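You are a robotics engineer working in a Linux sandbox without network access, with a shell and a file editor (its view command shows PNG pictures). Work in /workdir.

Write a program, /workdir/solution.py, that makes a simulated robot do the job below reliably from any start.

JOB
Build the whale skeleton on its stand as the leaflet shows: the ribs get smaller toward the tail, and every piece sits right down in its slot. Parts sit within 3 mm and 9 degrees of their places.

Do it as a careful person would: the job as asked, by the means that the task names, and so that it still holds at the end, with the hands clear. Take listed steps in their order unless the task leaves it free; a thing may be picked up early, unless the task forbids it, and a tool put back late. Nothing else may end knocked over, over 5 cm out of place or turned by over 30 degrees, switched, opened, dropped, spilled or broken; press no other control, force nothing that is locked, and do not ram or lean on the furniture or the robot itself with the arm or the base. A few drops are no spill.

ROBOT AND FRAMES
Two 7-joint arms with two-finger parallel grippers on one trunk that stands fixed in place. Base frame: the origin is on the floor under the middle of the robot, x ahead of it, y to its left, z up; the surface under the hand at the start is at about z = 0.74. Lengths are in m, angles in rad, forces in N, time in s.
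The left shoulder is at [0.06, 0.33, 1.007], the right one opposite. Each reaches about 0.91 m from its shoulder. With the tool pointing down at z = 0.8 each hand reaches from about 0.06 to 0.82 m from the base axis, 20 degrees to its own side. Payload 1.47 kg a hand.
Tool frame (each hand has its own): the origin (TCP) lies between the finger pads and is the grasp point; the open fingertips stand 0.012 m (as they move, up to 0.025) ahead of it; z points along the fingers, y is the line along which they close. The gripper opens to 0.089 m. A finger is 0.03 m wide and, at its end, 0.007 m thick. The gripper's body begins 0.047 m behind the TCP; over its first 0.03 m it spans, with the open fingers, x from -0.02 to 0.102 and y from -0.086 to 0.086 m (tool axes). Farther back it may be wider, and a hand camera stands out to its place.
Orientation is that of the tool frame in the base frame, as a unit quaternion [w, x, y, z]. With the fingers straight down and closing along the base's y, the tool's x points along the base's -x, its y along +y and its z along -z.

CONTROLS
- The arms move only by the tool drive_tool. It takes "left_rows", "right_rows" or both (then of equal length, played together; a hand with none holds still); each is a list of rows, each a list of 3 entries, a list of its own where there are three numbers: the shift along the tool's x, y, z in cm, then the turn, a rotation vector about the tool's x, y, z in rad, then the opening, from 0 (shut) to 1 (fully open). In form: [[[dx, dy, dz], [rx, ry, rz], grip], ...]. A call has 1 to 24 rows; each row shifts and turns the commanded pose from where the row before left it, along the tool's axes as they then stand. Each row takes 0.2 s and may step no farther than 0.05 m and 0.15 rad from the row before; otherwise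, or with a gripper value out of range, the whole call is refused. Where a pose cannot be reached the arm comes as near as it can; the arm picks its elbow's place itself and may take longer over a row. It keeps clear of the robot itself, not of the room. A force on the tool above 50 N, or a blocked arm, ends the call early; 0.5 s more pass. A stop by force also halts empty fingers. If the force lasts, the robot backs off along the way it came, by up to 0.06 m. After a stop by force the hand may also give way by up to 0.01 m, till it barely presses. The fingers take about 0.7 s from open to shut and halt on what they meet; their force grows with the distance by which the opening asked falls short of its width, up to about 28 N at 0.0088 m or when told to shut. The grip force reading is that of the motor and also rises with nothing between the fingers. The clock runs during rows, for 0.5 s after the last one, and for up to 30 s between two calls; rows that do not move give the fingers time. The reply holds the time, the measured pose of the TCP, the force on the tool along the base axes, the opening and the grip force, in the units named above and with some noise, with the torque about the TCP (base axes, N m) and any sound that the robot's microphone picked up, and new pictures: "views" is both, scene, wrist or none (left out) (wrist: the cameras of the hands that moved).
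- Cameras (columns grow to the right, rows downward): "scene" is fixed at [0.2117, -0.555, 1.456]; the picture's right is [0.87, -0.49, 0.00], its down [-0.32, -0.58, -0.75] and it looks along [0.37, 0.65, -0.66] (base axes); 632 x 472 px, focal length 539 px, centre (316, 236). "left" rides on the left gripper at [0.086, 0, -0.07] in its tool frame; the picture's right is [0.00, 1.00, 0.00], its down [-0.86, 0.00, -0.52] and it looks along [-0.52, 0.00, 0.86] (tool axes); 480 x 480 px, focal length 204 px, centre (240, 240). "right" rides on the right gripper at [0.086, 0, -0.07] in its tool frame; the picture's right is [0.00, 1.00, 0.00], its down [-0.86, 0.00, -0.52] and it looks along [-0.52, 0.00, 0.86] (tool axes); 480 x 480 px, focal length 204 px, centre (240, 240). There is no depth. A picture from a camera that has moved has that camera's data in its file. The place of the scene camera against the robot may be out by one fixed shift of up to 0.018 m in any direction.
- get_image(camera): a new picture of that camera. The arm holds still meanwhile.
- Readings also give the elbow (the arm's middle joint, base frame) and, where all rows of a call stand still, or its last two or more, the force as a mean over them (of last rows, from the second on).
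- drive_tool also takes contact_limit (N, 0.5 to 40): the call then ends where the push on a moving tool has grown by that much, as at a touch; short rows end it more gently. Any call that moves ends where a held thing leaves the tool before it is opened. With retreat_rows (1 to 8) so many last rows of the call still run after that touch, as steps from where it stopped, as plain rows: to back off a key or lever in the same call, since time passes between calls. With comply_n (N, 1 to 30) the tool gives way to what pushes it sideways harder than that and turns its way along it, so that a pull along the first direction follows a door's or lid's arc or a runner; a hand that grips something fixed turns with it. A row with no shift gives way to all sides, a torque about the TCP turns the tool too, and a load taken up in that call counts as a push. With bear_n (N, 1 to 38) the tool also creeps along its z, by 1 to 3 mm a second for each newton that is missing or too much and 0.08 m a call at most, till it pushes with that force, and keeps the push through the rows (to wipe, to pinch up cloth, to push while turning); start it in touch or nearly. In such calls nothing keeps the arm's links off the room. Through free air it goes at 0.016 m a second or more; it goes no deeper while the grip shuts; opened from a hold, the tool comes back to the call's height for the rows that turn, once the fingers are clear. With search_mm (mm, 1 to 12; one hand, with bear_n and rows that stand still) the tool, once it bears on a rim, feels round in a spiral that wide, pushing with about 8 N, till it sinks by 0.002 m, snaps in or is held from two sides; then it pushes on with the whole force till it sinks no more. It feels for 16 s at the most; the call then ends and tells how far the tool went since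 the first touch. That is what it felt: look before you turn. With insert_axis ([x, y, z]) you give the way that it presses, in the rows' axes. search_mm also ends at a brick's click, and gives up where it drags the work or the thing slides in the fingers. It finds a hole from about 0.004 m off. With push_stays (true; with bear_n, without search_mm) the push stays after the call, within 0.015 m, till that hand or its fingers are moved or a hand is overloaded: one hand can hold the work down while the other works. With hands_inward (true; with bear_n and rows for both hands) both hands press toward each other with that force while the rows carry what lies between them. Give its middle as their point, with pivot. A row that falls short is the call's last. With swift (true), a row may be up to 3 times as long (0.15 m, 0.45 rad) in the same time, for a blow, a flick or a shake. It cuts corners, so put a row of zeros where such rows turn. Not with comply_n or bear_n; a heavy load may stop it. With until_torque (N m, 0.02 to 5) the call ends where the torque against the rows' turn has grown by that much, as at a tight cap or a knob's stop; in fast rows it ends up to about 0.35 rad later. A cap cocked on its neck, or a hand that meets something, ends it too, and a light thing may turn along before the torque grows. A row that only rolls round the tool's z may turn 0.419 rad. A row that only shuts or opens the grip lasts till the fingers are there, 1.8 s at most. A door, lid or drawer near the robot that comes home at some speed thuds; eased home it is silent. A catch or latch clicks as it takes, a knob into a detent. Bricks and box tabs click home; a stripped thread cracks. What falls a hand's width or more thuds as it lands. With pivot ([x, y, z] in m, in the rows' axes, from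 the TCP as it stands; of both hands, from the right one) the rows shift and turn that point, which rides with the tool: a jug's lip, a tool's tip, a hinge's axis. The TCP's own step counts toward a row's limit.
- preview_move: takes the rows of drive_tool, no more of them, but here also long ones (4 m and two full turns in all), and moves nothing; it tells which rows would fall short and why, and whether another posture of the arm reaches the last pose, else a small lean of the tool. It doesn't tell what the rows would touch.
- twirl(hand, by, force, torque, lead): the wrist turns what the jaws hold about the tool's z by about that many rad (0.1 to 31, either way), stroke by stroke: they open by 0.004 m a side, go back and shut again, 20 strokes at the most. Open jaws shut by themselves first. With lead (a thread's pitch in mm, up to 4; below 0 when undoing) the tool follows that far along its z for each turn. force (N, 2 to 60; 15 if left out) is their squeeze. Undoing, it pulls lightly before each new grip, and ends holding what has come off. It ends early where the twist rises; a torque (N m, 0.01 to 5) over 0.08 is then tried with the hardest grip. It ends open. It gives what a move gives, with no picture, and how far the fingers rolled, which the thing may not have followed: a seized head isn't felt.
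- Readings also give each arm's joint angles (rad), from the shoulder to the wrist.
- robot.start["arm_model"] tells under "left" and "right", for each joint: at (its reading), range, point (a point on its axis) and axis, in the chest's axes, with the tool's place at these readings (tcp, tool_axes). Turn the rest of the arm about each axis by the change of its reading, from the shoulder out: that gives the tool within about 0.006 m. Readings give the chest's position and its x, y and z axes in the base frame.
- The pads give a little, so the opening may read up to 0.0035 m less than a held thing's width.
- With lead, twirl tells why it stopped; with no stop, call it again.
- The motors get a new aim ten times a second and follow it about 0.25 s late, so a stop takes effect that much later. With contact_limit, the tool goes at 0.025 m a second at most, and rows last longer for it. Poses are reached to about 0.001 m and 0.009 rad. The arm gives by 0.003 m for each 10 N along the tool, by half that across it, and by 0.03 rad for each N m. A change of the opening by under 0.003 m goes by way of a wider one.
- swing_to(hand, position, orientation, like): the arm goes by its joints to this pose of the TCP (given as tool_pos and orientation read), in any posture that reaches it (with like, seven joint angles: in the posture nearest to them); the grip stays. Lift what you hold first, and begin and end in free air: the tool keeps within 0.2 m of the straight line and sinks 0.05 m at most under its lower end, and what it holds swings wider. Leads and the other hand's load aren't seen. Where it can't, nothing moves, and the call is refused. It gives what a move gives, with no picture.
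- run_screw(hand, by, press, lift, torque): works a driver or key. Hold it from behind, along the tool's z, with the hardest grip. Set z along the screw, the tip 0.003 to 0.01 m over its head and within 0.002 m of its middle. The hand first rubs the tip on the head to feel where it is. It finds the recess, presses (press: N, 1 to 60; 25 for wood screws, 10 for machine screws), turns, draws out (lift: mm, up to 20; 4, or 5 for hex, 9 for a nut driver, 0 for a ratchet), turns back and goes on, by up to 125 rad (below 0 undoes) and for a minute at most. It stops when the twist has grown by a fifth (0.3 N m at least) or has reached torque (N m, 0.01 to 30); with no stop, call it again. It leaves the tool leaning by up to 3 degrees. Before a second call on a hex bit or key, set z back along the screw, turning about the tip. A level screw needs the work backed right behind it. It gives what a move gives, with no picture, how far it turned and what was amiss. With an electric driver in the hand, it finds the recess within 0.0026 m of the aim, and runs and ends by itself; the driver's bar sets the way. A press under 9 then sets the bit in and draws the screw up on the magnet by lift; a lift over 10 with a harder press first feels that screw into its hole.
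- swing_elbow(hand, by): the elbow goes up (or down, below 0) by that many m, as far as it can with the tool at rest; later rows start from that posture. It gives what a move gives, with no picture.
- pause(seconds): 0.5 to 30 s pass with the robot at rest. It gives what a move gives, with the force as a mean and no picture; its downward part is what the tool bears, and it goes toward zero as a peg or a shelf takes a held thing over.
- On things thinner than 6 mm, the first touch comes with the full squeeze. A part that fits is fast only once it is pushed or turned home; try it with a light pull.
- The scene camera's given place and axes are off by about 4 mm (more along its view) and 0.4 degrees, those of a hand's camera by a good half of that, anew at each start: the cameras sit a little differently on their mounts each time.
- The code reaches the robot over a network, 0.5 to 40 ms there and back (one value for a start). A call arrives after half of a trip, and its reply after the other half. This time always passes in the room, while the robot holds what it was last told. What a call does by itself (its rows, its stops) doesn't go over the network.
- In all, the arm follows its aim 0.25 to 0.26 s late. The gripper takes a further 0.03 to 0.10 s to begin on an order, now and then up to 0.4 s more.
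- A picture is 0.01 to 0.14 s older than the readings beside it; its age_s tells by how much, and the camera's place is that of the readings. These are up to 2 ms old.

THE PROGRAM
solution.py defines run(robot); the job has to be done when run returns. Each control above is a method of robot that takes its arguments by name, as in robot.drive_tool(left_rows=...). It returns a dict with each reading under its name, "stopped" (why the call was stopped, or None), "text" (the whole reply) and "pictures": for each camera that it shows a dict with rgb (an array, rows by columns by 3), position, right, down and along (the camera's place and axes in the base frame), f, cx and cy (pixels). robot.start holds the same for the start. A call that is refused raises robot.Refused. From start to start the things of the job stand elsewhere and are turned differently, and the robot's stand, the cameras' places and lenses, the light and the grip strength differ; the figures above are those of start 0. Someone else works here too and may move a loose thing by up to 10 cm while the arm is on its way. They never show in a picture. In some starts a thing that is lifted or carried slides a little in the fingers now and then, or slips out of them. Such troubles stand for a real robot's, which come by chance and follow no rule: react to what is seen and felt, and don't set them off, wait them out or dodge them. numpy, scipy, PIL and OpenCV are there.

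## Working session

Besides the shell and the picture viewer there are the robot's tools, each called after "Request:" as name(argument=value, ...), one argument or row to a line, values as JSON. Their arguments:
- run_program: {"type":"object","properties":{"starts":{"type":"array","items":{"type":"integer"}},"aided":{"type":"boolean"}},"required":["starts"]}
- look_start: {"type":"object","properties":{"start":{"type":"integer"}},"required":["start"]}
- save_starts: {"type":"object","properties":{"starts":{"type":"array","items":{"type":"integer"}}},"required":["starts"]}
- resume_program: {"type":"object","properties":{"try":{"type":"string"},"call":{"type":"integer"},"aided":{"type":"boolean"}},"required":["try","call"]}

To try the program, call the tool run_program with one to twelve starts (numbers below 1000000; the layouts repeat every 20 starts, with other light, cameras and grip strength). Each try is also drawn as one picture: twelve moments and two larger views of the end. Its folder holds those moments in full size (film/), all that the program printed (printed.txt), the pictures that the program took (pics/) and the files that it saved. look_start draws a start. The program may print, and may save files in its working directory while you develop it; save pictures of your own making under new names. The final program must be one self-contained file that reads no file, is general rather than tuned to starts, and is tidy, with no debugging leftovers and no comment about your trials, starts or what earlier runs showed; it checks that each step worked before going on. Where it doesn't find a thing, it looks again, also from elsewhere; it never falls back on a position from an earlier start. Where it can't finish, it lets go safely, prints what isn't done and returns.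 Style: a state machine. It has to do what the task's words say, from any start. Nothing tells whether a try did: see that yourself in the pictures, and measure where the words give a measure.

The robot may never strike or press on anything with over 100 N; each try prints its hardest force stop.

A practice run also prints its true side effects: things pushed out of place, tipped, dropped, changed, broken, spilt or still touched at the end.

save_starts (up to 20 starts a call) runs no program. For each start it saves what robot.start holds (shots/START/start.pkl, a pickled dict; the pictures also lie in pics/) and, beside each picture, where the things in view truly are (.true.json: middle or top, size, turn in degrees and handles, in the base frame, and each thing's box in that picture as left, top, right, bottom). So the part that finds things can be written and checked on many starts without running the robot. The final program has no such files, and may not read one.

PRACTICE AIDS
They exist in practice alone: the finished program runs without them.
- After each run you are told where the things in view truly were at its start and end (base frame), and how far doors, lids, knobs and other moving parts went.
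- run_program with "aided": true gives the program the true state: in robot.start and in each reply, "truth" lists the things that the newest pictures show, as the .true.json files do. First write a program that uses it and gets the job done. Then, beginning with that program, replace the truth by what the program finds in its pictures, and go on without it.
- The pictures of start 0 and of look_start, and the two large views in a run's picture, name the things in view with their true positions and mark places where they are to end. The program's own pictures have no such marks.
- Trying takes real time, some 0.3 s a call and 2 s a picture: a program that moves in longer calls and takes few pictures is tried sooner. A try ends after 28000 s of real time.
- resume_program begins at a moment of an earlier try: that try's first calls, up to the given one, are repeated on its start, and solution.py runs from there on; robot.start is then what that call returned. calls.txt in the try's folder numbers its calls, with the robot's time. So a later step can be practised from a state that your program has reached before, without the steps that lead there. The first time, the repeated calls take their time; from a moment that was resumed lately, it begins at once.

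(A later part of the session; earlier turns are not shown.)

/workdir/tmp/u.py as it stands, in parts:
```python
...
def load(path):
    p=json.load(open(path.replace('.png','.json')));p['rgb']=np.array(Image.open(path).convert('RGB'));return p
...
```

```bash
cd /workdir && cat > tmp/p2.py <<'EOF'
import glob,cv2,json,sys,numpy as np
rows=[]
for st,(bx,by) in (('52',(535,60)),('43',(585,110)),('47',(385,-90))):
    fs=sorted(glob.glob(f'/workdir/runs/033_start{st}/pics/*.png'),key=lambda f:int(f.split('/')[-1].split('_')[0]))[3:]
    calls=[l.split() for l in open(f'/workdir/runs/033_start{st}/calls.txt') if 'get_image' in l]
    info=[]
    for f,c in zip(fs,calls):
        j=json.load(open(f[:-3]+'json'));al,dn=np.array(j['along']),np.array(j['down']);x=-.5174*al-.8557*dn;z=.8557*al-.5174*dn
        tcp=np.array(j['position'])*1000-86*x+70*z;info.append((f,c[0],c[1],tcp-[bx,by,771],z,x))
    near=[k for k,i in enumerate(info) if k>20 and abs(i[3][0])<12 and -104<i[3][1]<-78 and i[3][2]>100]
    k0=near[0]
    for i in info[k0-4:k0+9]: print(st,i[1],i[2],i[0][-9:-4],i[3].round(1),i[4].round(2),i[5].round(1))
    ims=[]
    for i in info[k0:k0+8]:
        if abs(i[3][0])>30: continue
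        im=(255*(cv2.imread(i[0])[110:350,140:340]/255.)**.6).astype(np.uint8);im=cv2.resize(im,(250,300),interpolation=cv2.INTER_CUBIC);cv2.putText(im,f'{st}:{i[1]}',(3,15),0,.5,(0,255,255));ims.append(im)
    ims=(ims+[ims[0]*0]*6)[:6];rows.append(np.hstack(ims))
cv2.imwrite('/workdir/tmp/a.png',np.vstack(rows))
EOF
python3 tmp/p2.py
```

```text
52 381 594.2 _left [ -0.4 -68.9 193. ] [-0.01  0.1  -1.  ] [-0.   1.   0.1]
52 387 606.3 right [-96.7   0.3  76.4] [-0.01 -0.   -1.  ] [-1. -0.  0.]
52 392 613.0 right [-96.5   1.   48.5] [-0.01 -0.   -1.  ] [-1. -0.  0.]
52 395 619.7 right [ -1.2 -77.8 169.1] [ 0.  0. -1.] [-0.  1.  0.]
52 398 623.6 right [  1.6 -82.4 154.4] [ 0.    0.1  -0.99] [-0.   1.   0.1]
52 401 626.4 right [  0.5 -81.5 146.3] [ 0.    0.1  -0.99] [-0.   1.   0.1]
52 407 632.0 right [  1.8 -81.7 142. ] [ 0.    0.1  -0.99] [-0.   1.   0.1]
52 411 637.2 right [  1.4 -83.2 191.3] [ 0.01  0.11 -0.99] [-0.   1.   0.1]
52 415 643.4 right [-97.1 -75.7  77. ] [ 0. -0. -1.] [-1. -0. -0.]
52 420 650.3 right [-96.7 -75.5  46.5] [-0.    0.01 -1.  ] [-1. -0.  0.]
52 423 656.8 right [ -0.3 -99.3 168. ] [ 0. -0. -1.] [-0.  1. -0.]
52 428 662.4 right [  1.1 -99.6 153.5] [ 0.   0.1 -1. ] [-0.   1.   0.1]
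52 431 665.3 right [   0.5 -100.6  143.2] [ 0.   0.1 -1. ] [-0.   1.   0.1]
43 350 572.6 _left [  0.8 -63.6 171.4] [ 0.  0. -1.] [-0.  1.  0.]
43 359 585.7 _left [  1.9 -67.8 190.3] [-0.    0.09 -1.  ] [-0.   1.   0.1]
43 365 597.5 right [-97.4  -0.6  76. ] [ 0.    0.01 -1.  ] [-1.  0. -0.]
43 370 603.9 right [-96.4   0.4  47.6] [ 0.    0.01 -1.  ] [-1.  0. -0.]
43 373 610.6 right [  0.4 -80.3 168.1] [ 0.  0. -1.] [-0.  1.  0.]
43 377 615.2 right [  0.2 -82.2 154.7] [ 0.   0.1 -1. ] [-0.   1.   0.1]
43 381 618.8 right [  0.6 -82.1 144.9] [ 0.   0.1 -1. ] [-0.   1.   0.1]
43 384 621.5 right [  0.2 -82.8 141. ] [ 0.   0.1 -1. ] [-0.   1.   0.1]
43 388 626.6 right [  0.2 -85.1 187.4] [ 0.    0.1  -0.99] [-0.   1.   0.1]
43 392 633.0 right [-97.9 -75.1  76.6] [-0.  0. -1.] [-1. -0.  0.]
43 397 639.4 right [-95.7 -73.8  47.2] [-0.  0. -1.] [-1. -0.  0.]
43 400 645.8 right [ 1.000e-01 -9.860e+01  1.658e+02] [ 0. -0. -1.] [-0.  1. -0.]
43 403 649.5 right [ 1.000e-01 -1.011e+02  1.534e+02] [ 0.    0.1  -0.99] [-0.   1.   0.1]
47 388 603.5 right [ 1.00e-01 -7.68e+01  1.43e+02] [-0.   -0.19 -0.98] [ 0.   1.  -0.2]
47 392 608.8 right [ 1.000e-01 -7.250e+01  1.863e+02] [-0.   -0.19 -0.98] [ 0.   1.  -0.2]
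47 396 615.5 right [-95.7  -0.5  76.5] [-0.    0.01 -1.  ] [-1. -0.  0.]
47 401 621.8 right [-96.4  -0.8  46.9] [ 0.  0. -1.] [-1.  0. -0.]
47 404 628.5 right [ -1.  -98.  168.1] [-0. -0. -1.] [-0.  1. -0.]
47 407 632.1 right [-1.000e-01 -1.013e+02  1.533e+02] [-0.   0.1 -1. ] [0.  1.  0.1]
47 410 634.9 right [-1.000e-01 -1.009e+02  1.428e+02] [-0.   0.1 -1. ] [0.  1.  0.1]
47 413 637.6 right [  -0.5 -100.9  139.6] [-0.   0.1 -1. ] [0.  1.  0.1]
47 417 642.6 right [  -0.7 -103.2  185.5] [-0.   0.1 -1. ] [0.  1.  0.1]
47 421 648.3 right [-114.6   74.2   76.7] [ 0.25 -0.   -0.97] [-1.   0.  -0.3]
47 426 654.8 right [-101.6   75.7   47.7] [ 0.25 -0.   -0.97] [-1.   0.  -0.3]
47 429 661.5 right [   0.5 -111.3  164.5] [-0.   -0.26 -0.97] [-0.   1.  -0.3]
47 431 665.5 right [-34.8  35.  193.6] [ 0.22 -0.13 -0.97] [-0.8  0.5 -0.3]
```

View /workdir/tmp/a.png

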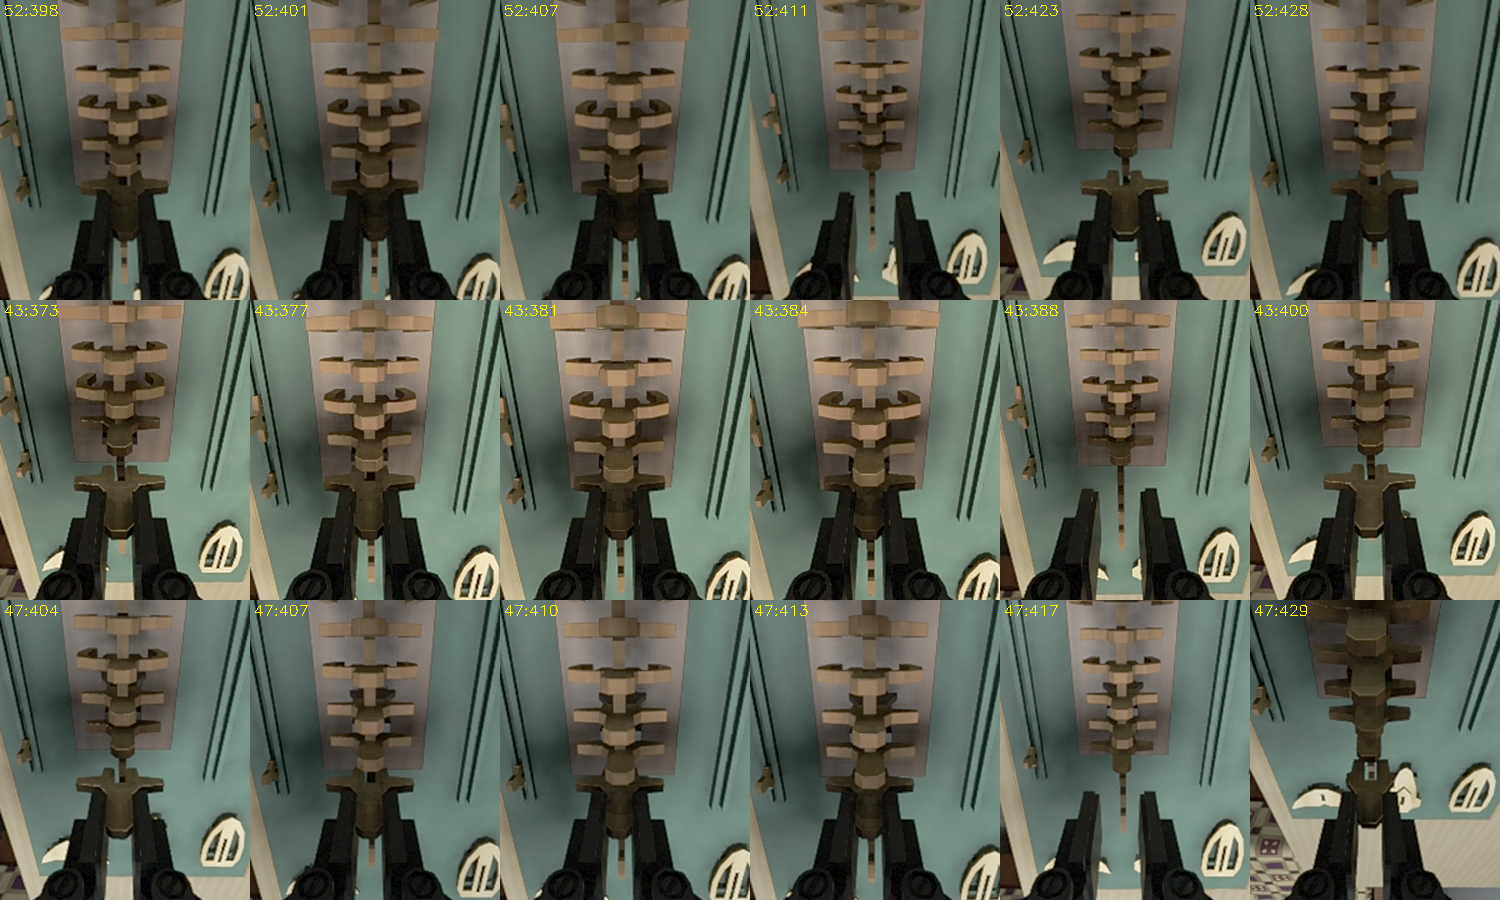

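```bash
cd /workdir; ls tmp/src_028 src; diff -ru tmp/src_028 src | head -700
```

```text
src:
a_head.py
b_geom.py
c_kit.py
d_hand.py
e_arm.py
f_plan.py
g_view.py
h_fit.py
i_find.py
j_scene.py
k_machine.py
z_run.py

tmp/src_028:
a_head.py
b_geom.py
c_kit.py
d_hand.py
e_arm.py
f_plan.py
g_view.py
h_fit.py
i_find.py
j_scene.py
k_machine.py
z_run.py
diff -ru tmp/src_028/a_head.py src/a_head.py
--- tmp/src_028/a_head.py	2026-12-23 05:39:08.866104398 +0000
+++ src/a_head.py	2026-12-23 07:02:44.992565218 +0000
@@ -4,6 +4,7 @@
 """
 import collections
 import contextlib
+import copy
 import functools
 import itertools
 
diff -ru tmp/src_028/c_kit.py src/c_kit.py
--- tmp/src_028/c_kit.py	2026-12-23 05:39:08.865623657 +0000
+++ src/c_kit.py	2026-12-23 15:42:19.241721123 +0000
@@ -16,8 +16,8 @@
     return half + [(-x, y) for x, y in half[::-1] if x]
 
 
-def rectangle(half_x, half_y, y=0.0):
-    return [(-half_x, y - half_y), (half_x, y - half_y), (half_x, y + half_y), (-half_x, y + half_y)]
+def rectangle(half_x, half_y, y=0.0, x=0.0):
+    return [(x - half_x, y - half_y), (x + half_x, y - half_y), (x + half_x, y + half_y), (x - half_x, y + half_y)]
 
 
 class Plate:
@@ -105,14 +105,27 @@
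         self.patch = np.mgrid[0.5 - x:x, 0:1, 0.5 - z:z].reshape(3, -1).T
 
 
+def edge_holds(middle, closing, width, half_length, **options):
+    """The holds on two opposite edges of a sheet, one from each face."""
+    return [Hold((*middle, 0), (*closing, 0), (0, 0, z), width, (half_length, 2.5), **options) for z in (1, -1)]
+
+
+def both_sides(middle, closing, width, half_length):
+    """Edge holds with their mirror images."""
+    return [hold for side in (1, -1)
+            for hold in edge_holds(np.multiply(middle, (side, 1)), np.multiply(closing, (side, 1)), width, half_length)]
+
+
 class Kind:
     """One shape of piece. All are cut from 5 mm sheet; z is across the sheet.
 
-    The ledges are the heights over its seat at which it can catch on its way in.
+    Rough holds only serve to move a fallen piece. The ledges are the heights over its seat at which
+    a piece can catch on its way in.
     """
 
-    def __init__(self, name, plates, holds=(), ledges=(), reversible=True, colour='wood'):
-        self.name, self.plates, self.holds, self.ledges, self.colour = name, plates, holds, ledges, colour
+    def __init__(self, name, plates, holds=(), rough_holds=(), ledges=(), reversible=True, colour='wood'):
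+        self.name, self.plates, self.ledges, self.colour = name, plates, ledges, colour
+        self.holds, self.rough_holds = holds, rough_holds
         self.depth = max(ledges, default=0)
         self.twins = [np.eye(4), turn('y', 180)] if reversible else [np.eye(4)]
         self.edges = np.hstack([plate.edges() for plate in plates])
@@ -121,11 +134,18 @@
         self.radius = np.linalg.norm(self.surface - self.middle, axis=1).max()
 
 
-def cross_piece(name, wing, tab):
+def cross_piece(name, wing, tab, wing_holds):
     """A piece that straddles the spine; its origin is the top of its notch."""
     half = [(2.8, 0), (2.8, -11.5), (4, -14), (9, -14)] + wing + [(6, 9), (6, tab - 4), (3, tab)]
     hold = Hold((0, (tab + 7) / 2, 0), (1, 0, 0), (0, -1, 0), 12, (2.5, (tab - 15) / 2), aside=8)
-    return Kind(name, [Plate([mirrored(half)])], [hold], (24, 14, 10))
+    lengthwise = edge_holds((0, (tab - 14) / 2), (0, 1), tab + 14, 9)
+    return Kind(name, [Plate([mirrored(half)])], [hold], lengthwise + wing_holds, (24, 14, 10))
+
+
+def rib(name, bow):
+    x, y = max(bow)
+    return cross_piece(name, bow, 30, edge_holds((0, y), (1, 0), 2 * x, 6, cost=0.5)
+                       + both_sides(np.mean(bow[3:7], axis=0), (1, -0.22), 6, 5))
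 
 
 def notch_place(number):
@@ -165,35 +185,37 @@
 LEG = Kind('leg', [Plate([mirrored([(10.8, -12), (12, -10.8), (12, 0), (20, 0), (20, 4), (10, 37), (10, 103),
                                     (4, 103), (2.8, 100.6), (2.8, 91)])])],
            [Hold((0, 87, 0), (0, 0, 1), (0, -1, 0), 5, (10, 14)),
-            Hold((0, 87, 0), (1, 0, 0), (0, -1, 0), 20, (2.5, 14), cost=1)], (12,), colour='black')
+            Hold((0, 87, 0), (1, 0, 0), (0, -1, 0), 20, (2.5, 14), cost=1)],
+           edge_holds((0, 55), (1, 0), 20, 6) + edge_holds((0, 2), (1, 0), 40, 4, cost=0.5), (12,), colour='black')
 SPINE = Kind('spine', [Plate([spine_outline()])],
              [Hold((x, 15, 0), (0, 0, 1), (0, -1, 0), 5, (16, 11), cost=abs(x - 6) / 40) for x in (6, -24, 36)]
-             + [Hold((0, 15, 0), (0, 1, 0), (0, 0, z), 29.8, (14, 2.5), cost=1) for z in (1, -1)],
-             (20, 12, 8), reversible=False)
-LARGE_RIB = cross_piece('large rib', [(10.3, -0.4), (18.9, -0.9), (28.4, -14), (31, -37), (24.8, -66), (31, -66),
-                                      (37, -37.3), (34.1, -11.6), (22.1, 5), (8, 6)], 30)
-MEDIUM_RIB = cross_piece('medium rib', [(10.2, -0.4), (15.2, -0.8), (22.8, -9.3), (25, -27), (20, -50), (26, -50),
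-                                        (31, -27.3), (28.5, -6.8), (18.3, 5), (8, 6)], 30)
-SMALL_RIB = cross_piece('small rib', [(10.2, -0.4), (11.6, -1), (17.4, -5.4), (19, -17), (15.2, -34), (21.3, -34),
-                                      (25, -17.5), (23, -1.3), (14.8, 5.1), (8, 6)], 30)
-FLIPPERS = cross_piece('flipper piece', [(9.7, -7.2), (22, -10), (36, -30), (60, -50), (74, -50), (50, -16),
-                                         (26, 2), (8, 5.6)], 26)
-WIDE_BONE = cross_piece('wide tail bone', [(9.8, -6.2), (22, -4), (22, 1), (9.8, 3.1)], 32)
-NARROW_BONE = cross_piece('narrow tail bone', [(9.8, -5), (12, -4), (12, 1), (10.6, 1.4)], 24)
+             + [Hold((JAW_PLACE, 4.5, 0), (1, 0, 0), (0, -1, 0), 50, (2.5, 5), cost=2)],
+             edge_holds((0, 15), (0, 1), 29.8, 8) + both_sides((36, 14.5), (0, 1), 29, 8), (20, 12, 8), reversible=False)
+LARGE_RIB = rib('large rib', [(10.3, -0.4), (18.9, -0.9), (28.4, -14), (31, -37), (24.8, -66), (31, -66),
+                              (37, -37.3), (34.1, -11.6), (22.1, 5), (8, 6)])
+MEDIUM_RIB = rib('medium rib', [(10.2, -0.4), (15.2, -0.8), (22.8, -9.3), (25, -27), (20, -50), (26, -50),
+                                (31, -27.3), (28.5, -6.8), (18.3, 5), (8, 6)])
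+SMALL_RIB = rib('small rib', [(10.2, -0.4), (11.6, -1), (17.4, -5.4), (19, -17), (15.2, -34), (21.3, -34),
+                              (25, -17.5), (23, -1.3), (14.8, 5.1), (8, 6)])
+FLIPPERS = cross_piece('flipper piece', [(9.7, -7.2), (22, -10), (36, -30), (60, -50), (74, -50), (50, -16), (26, 2), (8, 5.6)],
+                       26, both_sides((43, -23), (0.735, 0.678), 19.8, 6))
+WIDE_BONE = cross_piece('wide tail bone', [(9.8, -6.2), (22, -4), (22, 1), (9.8, 3.1)], 32, edge_holds((0, -1.5), (1, 0), 44, 2.5))
+NARROW_BONE = cross_piece('narrow tail bone', [(9.8, -5), (12, -4), (12, 1), (10.6, 1.4)], 24, edge_holds((0, -1.5), (1, 0), 24, 2.5))
 FLUKE = Kind('fluke', [Plate([mirrored([(8, 18), (24, 8), (43, -12), (50, -28), (28, -20), (8, -20), (0, -14)]),
                               rectangle(2.8, 8.3)])],
-             [Hold((side * 14.4, -4.8, 0), (side * 0.6, 0.8, 0), (0, 0, z), 32, (2.5, 2.5))
-              for side in (1, -1) for z in (1, -1)], (9,))
+             both_sides((14.4, -4.8), (0.6, 0.8), 32, 2.5), edge_holds((0, -1), (0, 1), 38, 11), (9,))
 JAW_WINDOW = [(8, 44), (17, 30), (22, 6), (21, -22), (8, -22)]
 JAW = Kind('jaw', [Plate([mirrored([(0, 62), (11, 56), (22, 36), (28, 8), (28, -18), (21, -34)]),
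                           rectangle(2.8, 25.3), JAW_WINDOW, [(-x, y) for x, y in JAW_WINDOW]])],
-           [Hold((0, -5, 0), (1, 0, 0), (0, 0, z), 56, (13, 2.5), aside=-4) for z in (1, -1)],
-           (24, 12))
+           edge_holds((0, -5), (1, 0), 56, 13, aside=-4),
+           edge_holds((0, 0), (1, 0), 16, 12) + both_sides((24.6, -4), (1, 0), 6.8, 11), (24, 12))
 SKULL = Kind('skull', [Plate([mirrored([(0, 62), (7, 56), (16, 26), (19, 0), (27, -6), (27, -20), (12, -30)]),
                               rectangle(2.8, 10.3)]),
                        Plate([mirrored([(0, 28), (10, 14), (16, -12), (10, -28)]), rectangle(2.8, 10.3)], 2.5, 7.5)],
-             [Hold((0, -13, 0), (1, 0, 0), (0, 0, -1), 54, (7, 2.5))], (12,), reversible=False)
+             edge_holds((0, -13), (1, 0), 54, 7), edge_holds((0, 14), (1, 0), 38, 8), (12,), reversible=False)
 FLAT_KINDS = (FLUKE, JAW, SKULL)
+RAILS_UNDER = {FLUKE: [rectangle(3, 12, -6, x) for x in (-20, 20)], JAW: [rectangle(18, 3, y) for y in (-14, 36)],
+               SKULL: [rectangle(18, 3, y) for y in (-12, 38)]}
 
 # The base's frame has its origin in the middle of the top, with y toward the whale's head.
 ACROSS = turn('x', 90)
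@@ -245,7 +267,13 @@
 
 
 def rails_of(piece):
-    """The two rails that a piece stands between."""
-    low, high = piece.kind.surface.min(axis=0), piece.kind.surface.max(axis=0)
-    strip = [rectangle(max(-low[0], high[0]) + 30, RAIL_HEIGHT / 2, low[1] + RAIL_HEIGHT / 2)]
-    return Piece(Kind('rails', [Plate(strip, 3, 9), Plate(strip, -9, -3)], colour='mat'), piece.pose)
+    """The two rails that a piece lies on or stands between."""
+    if piece.kind in FLAT_KINDS:
+        heights = sorted(-np.sign(piece.pose[2, 2]) * np.array([3.0, 2.5 + RAIL_HEIGHT]))
+        plates = [Plate([outline], *heights) for outline in RAILS_UNDER[piece.kind]]
+    else:
+        low, high = piece.kind.surface.min(axis=0), piece.kind.surface.max(axis=0)
+        strip = [rectangle(max(-low[0], high[0]) + 30, RAIL_HEIGHT / 2, low[1] + RAIL_HEIGHT / 2)]
+        plates = [Plate(strip, 3, 9), Plate(strip, -9, -3)]
+    return Piece(Kind('rails', plates, colour='mat'), piece.pose)
+
diff -ru tmp/src_028/d_hand.py src/d_hand.py
--- tmp/src_028/d_hand.py	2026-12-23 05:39:08.865797057 +0000
+++ src/d_hand.py	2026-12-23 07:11:48.519511429 +0000
@@ -35,12 +35,13 @@
 
 
 def free_advance(tool, boxes, points, margin):
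-    """How far the hand can go on along its z before it comes within margin of a point."""
+    """How far, up to 28, the hand can go on along its z before it comes within margin of a point."""
     local = transform(invert(tool), points)
-    local = local[(np.abs(local[:, :2]) < 110).all(axis=1) & (local[:, 2] < 80)][:, None]
+    x, y, z = local.T
+    local = local[(np.abs(y) < 90) & np.where(np.abs(x) < 20, z < 56, (z < -10) & (np.abs(x) < 110))][:, None]
     within = ((local[..., :2] > boxes[:, 0, :2] - margin) & (local[..., :2] < boxes[:, 1, :2] + margin)).all(axis=2)
     within &= local[..., 2] > boxes[:, 0, 2]
-    return (local[..., 2] - boxes[:, 1, 2] - margin)[within].min(initial=50.0)
+    return (local[..., 2] - boxes[:, 1, 2] - margin)[within].min(initial=28.0)
 
 
 def hand_touches(tool, boxes, points, margin):
diff -ru tmp/src_028/e_arm.py src/e_arm.py
--- tmp/src_028/e_arm.py	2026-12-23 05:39:08.865604857 +0000
+++ src/e_arm.py	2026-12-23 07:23:29.038636809 +0000
@@ -115,7 +115,7 @@
         reply = self.robot.drive_tool(**{self.side + '_rows': rows}, **options)
         self.read(reply)
         stopped = reply['stopped'] or ''
-        short = 'out of reach' in reply['text'] or max(apart(poses[-1], self.pose)) > 6 and 'bear_n' not in options
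+        short = 'out of reach' in reply['text'] or max(apart(poses[-1], self.pose)) > 10 and 'bear_n' not in options
         if stopped:
             line = [self.aim] + subdivide([self.aim] + poses, 0.3, 0.5)
             self.aim = min(line, key=lambda pose: sum(apart(pose, self.pose)))
@@ -175,7 +175,7 @@
         except self.robot.Refused:
             return False
         self.read(reply)
-        if reply['stopped'] or max(apart(pose, self.pose)) > 8:
+        if reply['stopped'] or max(apart(pose, self.pose)) > 12:
             self.aim = self.pose
             raise Blocked(reply['stopped'] or 'the swing fell short')
         self.aim = pose
diff -ru tmp/src_028/f_plan.py src/f_plan.py
--- tmp/src_028/f_plan.py	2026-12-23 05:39:08.865849987 +0000
+++ src/f_plan.py	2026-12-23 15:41:26.622001866 +0000
@@ -87,14 +87,14 @@
     return None
 
 
-def find_climb(space, chain, pose, boxes):
+def find_climb(space, chain, pose, boxes, any_posture=False):
     """The lowest pose over this one from which a swing is safe; None if the way up is not free."""
     rise = space.top + 60 - lowest_point(pose, boxes)
     if rise <= 0:
         return pose
     for inward in (0, 45, 100, 160):
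         way = subdivide([pose, drawn_up(chain, pose, rise, inward)], 12, 5)
-        if chain.can_follow(way) and space.lets_rise(pose, way, boxes):
+        if (any_posture or chain.can_follow(way)) and space.lets_rise(pose, way, boxes):
             return way[-1]
     return None
 
@@ -110,8 +110,8 @@
             arm.follow(route, 22 if arm.grasp else 35)
         return bool(route)
 
-    def by_swing():
-        first, last = (find_climb(space, arm.chain, pose, boxes) for pose in (arm.aim, goal))
+    def by_swing(any_posture=False):
+        first, last = find_climb(space, arm.chain, arm.aim, boxes, any_posture), find_climb(space, arm.chain, goal, boxes)
         if first is None or last is None:
             return False
         if first is not arm.aim:
@@ -128,8 +128,8 @@
     distance, degrees = apart(arm.aim, goal)
     gentle = distance < 300 and degrees < 50 and np.abs(arm.chain.solve([goal])[0][0] - arm.posture)[[2, 4, 6]].max() < 0.9
     if gentle and abs(arm.posture[2]) < 0.35:
-        return by_rows() or by_swing()
-    return by_swing() or by_rows()
+        return by_rows() or by_swing(any_posture=True)
+    return by_swing() or by_rows() or by_swing(any_posture=True)
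 
 
 # ---------------------------------------------------------------- grasps
@@ -146,6 +146,7 @@
     def __init__(self, piece, width, opening, tool, goal, cost):
         self.piece, self.width, self.opening, self.tool, self.goal, self.cost = piece, width, opening, tool, goal, cost
         self.arm = None
+        self.relay = False  # whether the goal is a place on the mat, and not the piece's seat
 
     @property
     def take(self):
@@ -164,44 +165,64 @@
         """Points of the piece in the tool's frame."""
         return transform(invert(self.tool), self.piece.kind.surface)
 
+    def between(self, piece, goal, extra_cost):
+        """The same hold, from and to other places."""
+        return Grasp(piece, self.width, self.opening, self.tool, goal, self.cost + extra_cost)
+
+    def has_room(self, space, tool, margin):
+        return not hand_touches(tool, hand_boxes(self.width, self.opening), space.points, margin)
+
     def lifted(self, space):
-        """The tool's pose once the piece is clear of what it rested on; None if it does not come clear."""
-        poses = (raised(self.take, height) for height in range(20, 70, 8))
-        return next((pose for pose in poses if space.fits(pose, hand_boxes(self.width), 3, self.held())), None)
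+        """The tool's pose once the piece is clear of what it rested on and out from under the whale; None if there is none."""
+        def brushes(pose):
+            """Whether the hand meets anything, or the piece meets something higher than the rails and the base."""
< truncated lines 289-453 >
...e."""
+    kind, normal = piece.kind, piece.pose[:3, 2] * np.copysign(1, piece.pose[2, 2])
+    flat, release = (tipped(piece.pose, piece.middle, normal, UP, limit) for limit in (90, 35))
+    pinches = cheapest(list_grasps(space, piece, list_rough_holds(piece), [raised(release, 300)], rough=True), 40)
+    rightings = list_rightings(space, Piece(kind, on_floor(space, shift(x=-2000) @ flat, kind.surface)))
+
+    def laying(pinch, pose):
+        hand = transform(pinch.tool, box_corners(hand_boxes(pinch.width, pinch.width + EASE)).reshape(-1, 3))
+        return pinch.between(piece, on_floor(space, pose @ invert(flat) @ release, np.vstack([kind.surface, hand])), 0)
+
+    def choices():
+        for pose in list_clearings(space, kind, flat):
+            layings = [grasp for grasp in (laying(pinch, pose) for pinch in pinches) if grasp.has_room(space, grasp.put, 5)]
+            there = [grasp.between(Piece(kind, pose), pose, 0) for grasp in rightings if layings]
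+            onward = choose_grasp(space, arms, [grasp for grasp in there if grasp.has_room(space, grasp.take, 12)])
+            grasp = onward and choose_grasp(space, arms, layings)
+            if grasp:
+                yield grasp.cost + onward.cost / 2, grasp
+
+    return min(itertools.islice(choices(), 6), key=lambda choice: choice[0], default=(0, None))[1]
+
+
 # ---------------------------------------------------------------- places to look from
 
 CLEAR_SIGHT = np.array([-0.326, 0.0, 0.945])  # tool axes; the middle of what the fingers leave of the picture
diff -ru tmp/src_028/g_view.py src/g_view.py
--- tmp/src_028/g_view.py	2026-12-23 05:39:08.865884607 +0000
+++ src/g_view.py	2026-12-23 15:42:19.242631323 +0000
@@ -120,3 +120,4 @@
         x, y = (cv2.Sobel(smooth, cv2.CV_32F, *order, scale=1 / 8) for order in ((1, 0), (0, 1)))
         products = np.dstack([(a * b).sum(axis=2) for a, b in ((x, x), (x, y), (y, y))])
         return products / (products[..., :1] + products[..., 2:] + (1.5 + 0.06 * smooth[..., :1]) ** 2)
+
diff -ru tmp/src_028/h_fit.py src/h_fit.py
--- tmp/src_028/h_fit.py	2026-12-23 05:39:08.865918977 +0000
+++ src/h_fit.py	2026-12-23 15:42:19.242711424 +0000
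@@ -110,7 +110,7 @@
         weighted = jacobian.T * weights / (1 + (left / tolerance) ** 2) / (0.25 + tolerance ** 2)
         information = weighted @ jacobian + np.eye(len(start))
         unknowns -= np.linalg.solve(information, weighted @ left + unknowns)
-    return unknowns, np.linalg.inv(information)
+    return unknowns
 
 
 class Fit:
@@ -122,12 +122,11 @@
         self.views, self.pieces, self.leeway = views, pieces, leeway
         self.others = [other for other in others if other not in pieces]
         results = [self.refine(start) for start in self.rough_starts(tries)]
-        self.score, self.count, deviations, covariance = max(
+        self.score, self.count, deviations = max(
             results, key=lambda result: result[0] - self.STRAYING * result[2] @ result[2])
         self.motion = leeway.motions(deviations)[0]
         self.pose = self.motion @ pieces[0].pose
         self.deviation = deviations * leeway.spread
-        self.doubt = np.sqrt(np.diag(covariance)) * leeway.spread
 
     def rough_starts(self, count):
         """A few distinct deviations that agree best with the pictures."""
@@ -160,13 +159,13 @@
             moved = [Piece(piece.kind, motion @ piece.pose) for piece in self.pieces]
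             outlines = outlines_of(self.views, moved, self.others, reach)
             if not outlines:
-                return 0.0, 0, np.zeros(6), np.eye(6)
-            deviations, covariance = robust_solve(
+                return 0.0, 0, np.zeros(6)
+            deviations = robust_solve(
                 lambda unknowns: np.concatenate([outline.errors(move(unknowns)) for outline in outlines]),
                 np.concatenate([outline.weights for outline in outlines]), deviations, reach / 4)
         count = sum(map(len, outlines))
         score = sum(outline.agreement(move(deviations)[None])[0] for outline in outlines) / (count + 10)
-        return score, count, deviations, covariance
+        return score, count, deviations
 
 
 MOUNT_SPREAD = np.array([2.5, 2.5, 2.5, 0.004, 0.004, 0.004, 0.004])
@@ -186,9 +185,10 @@
     unknowns = np.concatenate([np.zeros(6)] + [arm.mount / MOUNT_SPREAD for arm in arms])
     for reach in (6, 4, 3, 2, 1.5, 1.5):
         outlines = outlines_of(views, [base], (), reach)
-        unknowns, _ = robust_solve(errors, np.concatenate([outline.weights for outline in outlines]), unknowns, reach / 4)
+        unknowns = robust_solve(errors, np.concatenate([outline.weights for outline in outlines]), unknowns, reach / 4)
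         share = np.mean(np.abs(errors(unknowns)) < 0.6)
         base.pose, mounts = unpack(unknowns)
         for arm in arms:
             arm.mount = mounts[arm]
     return share
+
diff -ru tmp/src_028/i_find.py src/i_find.py
--- tmp/src_028/i_find.py	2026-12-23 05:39:08.865969057 +0000
+++ src/i_find.py	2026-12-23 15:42:19.242828634 +0000
@@ -211,3 +211,4 @@
         turned = fit_loose(views, Piece(kind, best.pose @ turn('y', 180)), (1, 1, 1), (1, 1, 1), known)
         best = max(best, turned, key=lambda fit: fit.score * np.sqrt(fit.count))
     return Piece(kind, best.pose)
+
diff -ru tmp/src_028/j_scene.py src/j_scene.py
--- tmp/src_028/j_scene.py	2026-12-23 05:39:08.866001557 +0000
+++ src/j_scene.py	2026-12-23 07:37:51.963212760 +0000
@@ -39,16 +39,23 @@
         hulls = {colour: Hull(views, colour, self.mat, self.mat.pose, self.mat.half_size, self.unseen + 10, [self.base])
                  for colour in {kind.colour for kind in kinds}}
         for kind in sorted(kinds, key=lambda kind: -kind.radius):
-            flat = kind in FLAT_KINDS
-            piece = find_piece(views, hulls[kind.colour], kind, [self.base, *self.pieces], [LYING if flat else STANDING])
+            rest = LYING if kind in FLAT_KINDS else STANDING
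+            piece = find_piece(views, hulls[kind.colour], kind, [self.base, *self.pieces], [rest])
             if piece:
                 hulls[kind.colour].clear(piece)
                 self.pieces.append(piece)
-                self.racks += [] if flat else [rails_of(piece)]
+                self.racks.append(rails_of(piece))
                 if kind is SPINE and piece.pose[:3, 0] @ self.base.pose[:3, 1] < 0:
                     self.base.pose = self.base.pose @ turn('z', 180)
         self.unseen = 0.0
 
+    def forget_moved(self, views, centre):
+        """Forgets the loose pieces round a point that the views do not show in their places."""
+        for piece in [piece for piece in self.pieces if not piece.step and np.linalg.norm(piece.middle - centre) < 130]:
+            fit = fit_loose(views, piece, (0.8, 0.8, 0.3), (1.5, 1.5, 0.8), self.things())
+            if fit.count > 150 and fit.score < 0.4:
+                self.pieces.remove(piece)
+
     def search(self, views, centre, kind):
         """A piece of the kind that is not known yet, lying anyhow round a point of the mat; None if there is none."""
         half_size = np.full(2, 110 + kind.radius)
diff -ru tmp/src_028/k_machine.py src/k_machine.py
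--- tmp/src_028/k_machine.py	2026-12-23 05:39:08.866042698 +0000
+++ src/k_machine.py	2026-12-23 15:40:28.625434924 +0000
@@ -3,12 +3,14 @@
 
 TOUCH = 4.0  # N
 POISE = 2.5  # over a ledge, where a piece is lined up
+AWKWARD = 2.0  # the cost from which a grasp counts as awkward
+SQUEEZE = 14.0  # under a piece's width, where the fingers are sent for their full force
 
 
 class Builder:
     """Each state is a method that returns the name of the next state, or raises a Setback that names it."""
 
-    SETBACKS_A_STEP = 20
+    SETBACKS_A_STEP = 16
 
     def __init__(self, robot):
         self.arms = [Arm(robot, side) for side in ('left', 'right')]
@@ -61,14 +63,16 @@
     def see_held(self, view, slack):
         """Finds how the piece sits in the fingers, and tells whether the view shows it.
 
-        It may slide between the pads and, unless it hangs from them, swivel; slack widens the small rest of its leeway.
+        It may slide and swivel between the pads; slack widens the small rest of its leeway. One that hangs from
+        them seldom swivels, and is taken to have done so only where that shows clearly.
         """
         def fit_within(shifts, turns):
             pads = view.tool @ shift(z=fingertip(self.grasp.width) - 6)
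             return Fit([view], [self.held()], Leeway(pads, shifts, turns), self.scene.things())
 
-        swivel = 3 if self.grasp.piece.kind in (SPINE, *FLAT_KINDS) else 0.15 * slack
-        fit = fit_within((0.2 * slack, 0.15, 2.5), (0.1 * slack, swivel, 0.1 * slack))
+        fit = fit_within((0.2 * slack, 0.15, 2.5), (0.1 * slack, 3, 0.1 * slack))
+        if self.grasp.piece.kind not in (SPINE, *FLAT_KINDS) and abs(np.degrees(fit.deviation[4])) < 1.8:
+            fit = fit_within((0.2 * slack, 0.15, 2.5), (0.1 * slack, 0.15 * slack, 0.1 * slack))
         if fit.score < 0.3:
             wide = fit_within((2, 0.7, 4), (3, 8, 3))
             fit = wide if wide.score > max(0.35, fit.score + 0.2) else fit
@@ -82,18 +86,24 @@
         raise Setback('seek', reason)
 
     def let_go(self, pose, step=None):
-        """Opens the fingers a little and rises clear; the piece is taken to be at the pose."""
+        """Opens the fingers a little and draws them clear; the piece is taken to be at the pose."""
         arm, piece = self.arm, self.grasp.piece
         arm.grasp = None
         piece.pose, piece.step = pose, step
         self.scene.pieces.insert(0, piece)
         arm.set_opening(self.grasp.width + EASE)
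-        arm.follow([raised(arm.aim, 50)], 5)
+        back = arm.aim @ shift(z=-25)
+        arm.follow([back, raised(back, 25)], 5)
+
+    def loose_pieces(self):
+        return [piece for piece in self.scene.pieces if piece.kind is self.step.kind and not piece.step]
+
+    def seats(self):
+        return [self.scene.base.pose @ self.step.seat @ twin for twin in self.step.kind.twins]
 
     def seat(self):
         """Where the held piece is to sit, turned the way that it is held."""
-        seats = [self.scene.base.pose @ self.step.seat @ twin for twin in self.step.kind.twins]
-        return min(seats, key=lambda seat: apart(seat, self.grasp.goal)[1])
+        return min(self.seats(), key=lambda seat: apart(seat, self.grasp.goal)[1])
 
     def height(self):
         """How far the held piece is over its goal."""
@@ -207,20 +217,22 @@
         self.places = self.places or [scene.on_mat(0, y * scene.mat.half_size[1], 0) for y in (0, 0.6, -0.6)]
         centre, phase = self.places.pop(0), RANDOM.uniform(-25, 25)
         views = self.look_round(centre, phase + np.arange(-120, 240, 60), 135, 255)
+        scene.forget_moved(views, centre)
         missing = (collections.Counter(step.kind for step in self.steps)
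                    - collections.Counter(piece.kind for piece in scene.pieces))
-        for kind in sorted(missing, key=lambda kind: -kind.radius):
+        for kind in sorted(missing.elements(), key=lambda kind: -kind.radius):
             piece = scene.search(views, centre, kind)
             if piece:
                 scene.pieces.insert(0, piece)
                 close = self.look_round(piece.middle, phase + np.array([-90, 0, 90, 180]), 80, 160)
                 fit = fit_loose(close + views, piece, (1.5, 1.5, 1.5), np.full(3, 120 / kind.radius), scene.things())
-                if fit.score > 0.45:
-                    piece.pose = fit.pose
-                    self.places = []
-                    return 'choose'
-                scene.pieces.remove(piece)
-        raise Setback('choose', 'no missing piece is here')
+                piece.pose = fit.pose
+                if fit.score < 0.45:
+                    scene.pieces.remove(piece)
+        if len(scene.pieces) < len(self.steps):
+            raise Setback('choose', 'a piece is still missing')
+        self.places = []
+        return 'choose'
 
     def find_stand(self):
         """Measures anew where the stand is and whether the spine lies level on it."""
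@@ -256,21 +268,29 @@
         self.step = step = next(iter(self.left_to_do()), None)
         if not step:
             return 'inspect'
-        pieces = [piece for piece in self.scene.pieces if piece.kind is step.kind and not piece.step]
-        if not pieces:
+        if not self.loose_pieces():
             return 'seek'
-        goals = [self.scene.base.pose @ step.seat @ twin for twin in step.kind.twins]
-        for piece in pieces:
+        self.misses = 0
+        for piece in self.loose_pieces():
             space = self.scene.space(piece)
-            grasps = list_grasps(space, piece, goals)
+            grasps = list_grasps(space, piece, step.kind.holds, self.seats())
             for grasp in grasps:
                 camera_inward = -step.overhang * grasp.put[:3, 0] @ self.scene.base.pose[:3, 1]
                 grasp.cost += RANDOM.exponential(0.1 * self.setbacks[step]) - (0.8 if step.kind in FLAT_KINDS else 0.1) * camera_inward
             self.grasp = choose_grasp(space, self.arms, grasps)
+            if self.grasp and (self.grasp.cost < AWKWARD or RANDOM.uniform(5, self.SETBACKS_A_STEP) > self.setbacks[step]):
+                return 'approach'
+        return 'relay'
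+
+    def relay(self):
+        """No grasp brings a piece straight to its seat, or only one that keeps failing: the piece is laid aside first."""
+        for piece in self.loose_pieces():
+            space = self.scene.space(piece)
+            self.grasp = choose_righting(space, self.arms, piece) or choose_laying(space, self.arms, piece)
             if self.grasp:
-                self.misses = 0
+                self.grasp.relay = True
                 return 'approach'
-        raise Setback('give_up', 'no grasp brings the piece to its place')
+        self.forget(self.loose_pieces()[0], 'no grasp gets hold of the piece')
 
     def approach(self):
         """Brings the hand over the piece and looks whether it is still there."""
@@ -296,8 +316,9 @@
         if not arm.follow([take @ shift(z=5 - HOVER), take @ shift(z=-4)], 5, contact_limit=TOUCH):
             arm.steer(take, contact_limit=TOUCH)
         if offset(take, arm.pose)[2] > -2:
-            arm.set_opening(0)
-            if abs(arm.width - grasp.width) < 3:
+            with contextlib.suppress(Blocked):
+                arm.set_opening(grasp.width - SQUEEZE)
+            if abs(arm.width - grasp.width) < 3 + grasp.relay:
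                 # The fingers centre the piece and turn it square; the rest of the hand's error stays in the grasp.
                 grasp.tool = nudged(grasp.tool, offset(take, arm.pose) * [1, 0, 1, 0, 1, 0])
                 self.scene.pieces.remove(grasp.piece)
@@ -310,23 +331,29 @@
     def lift(self):
         lifted = self.grasp.lifted(self.scene.space())
```

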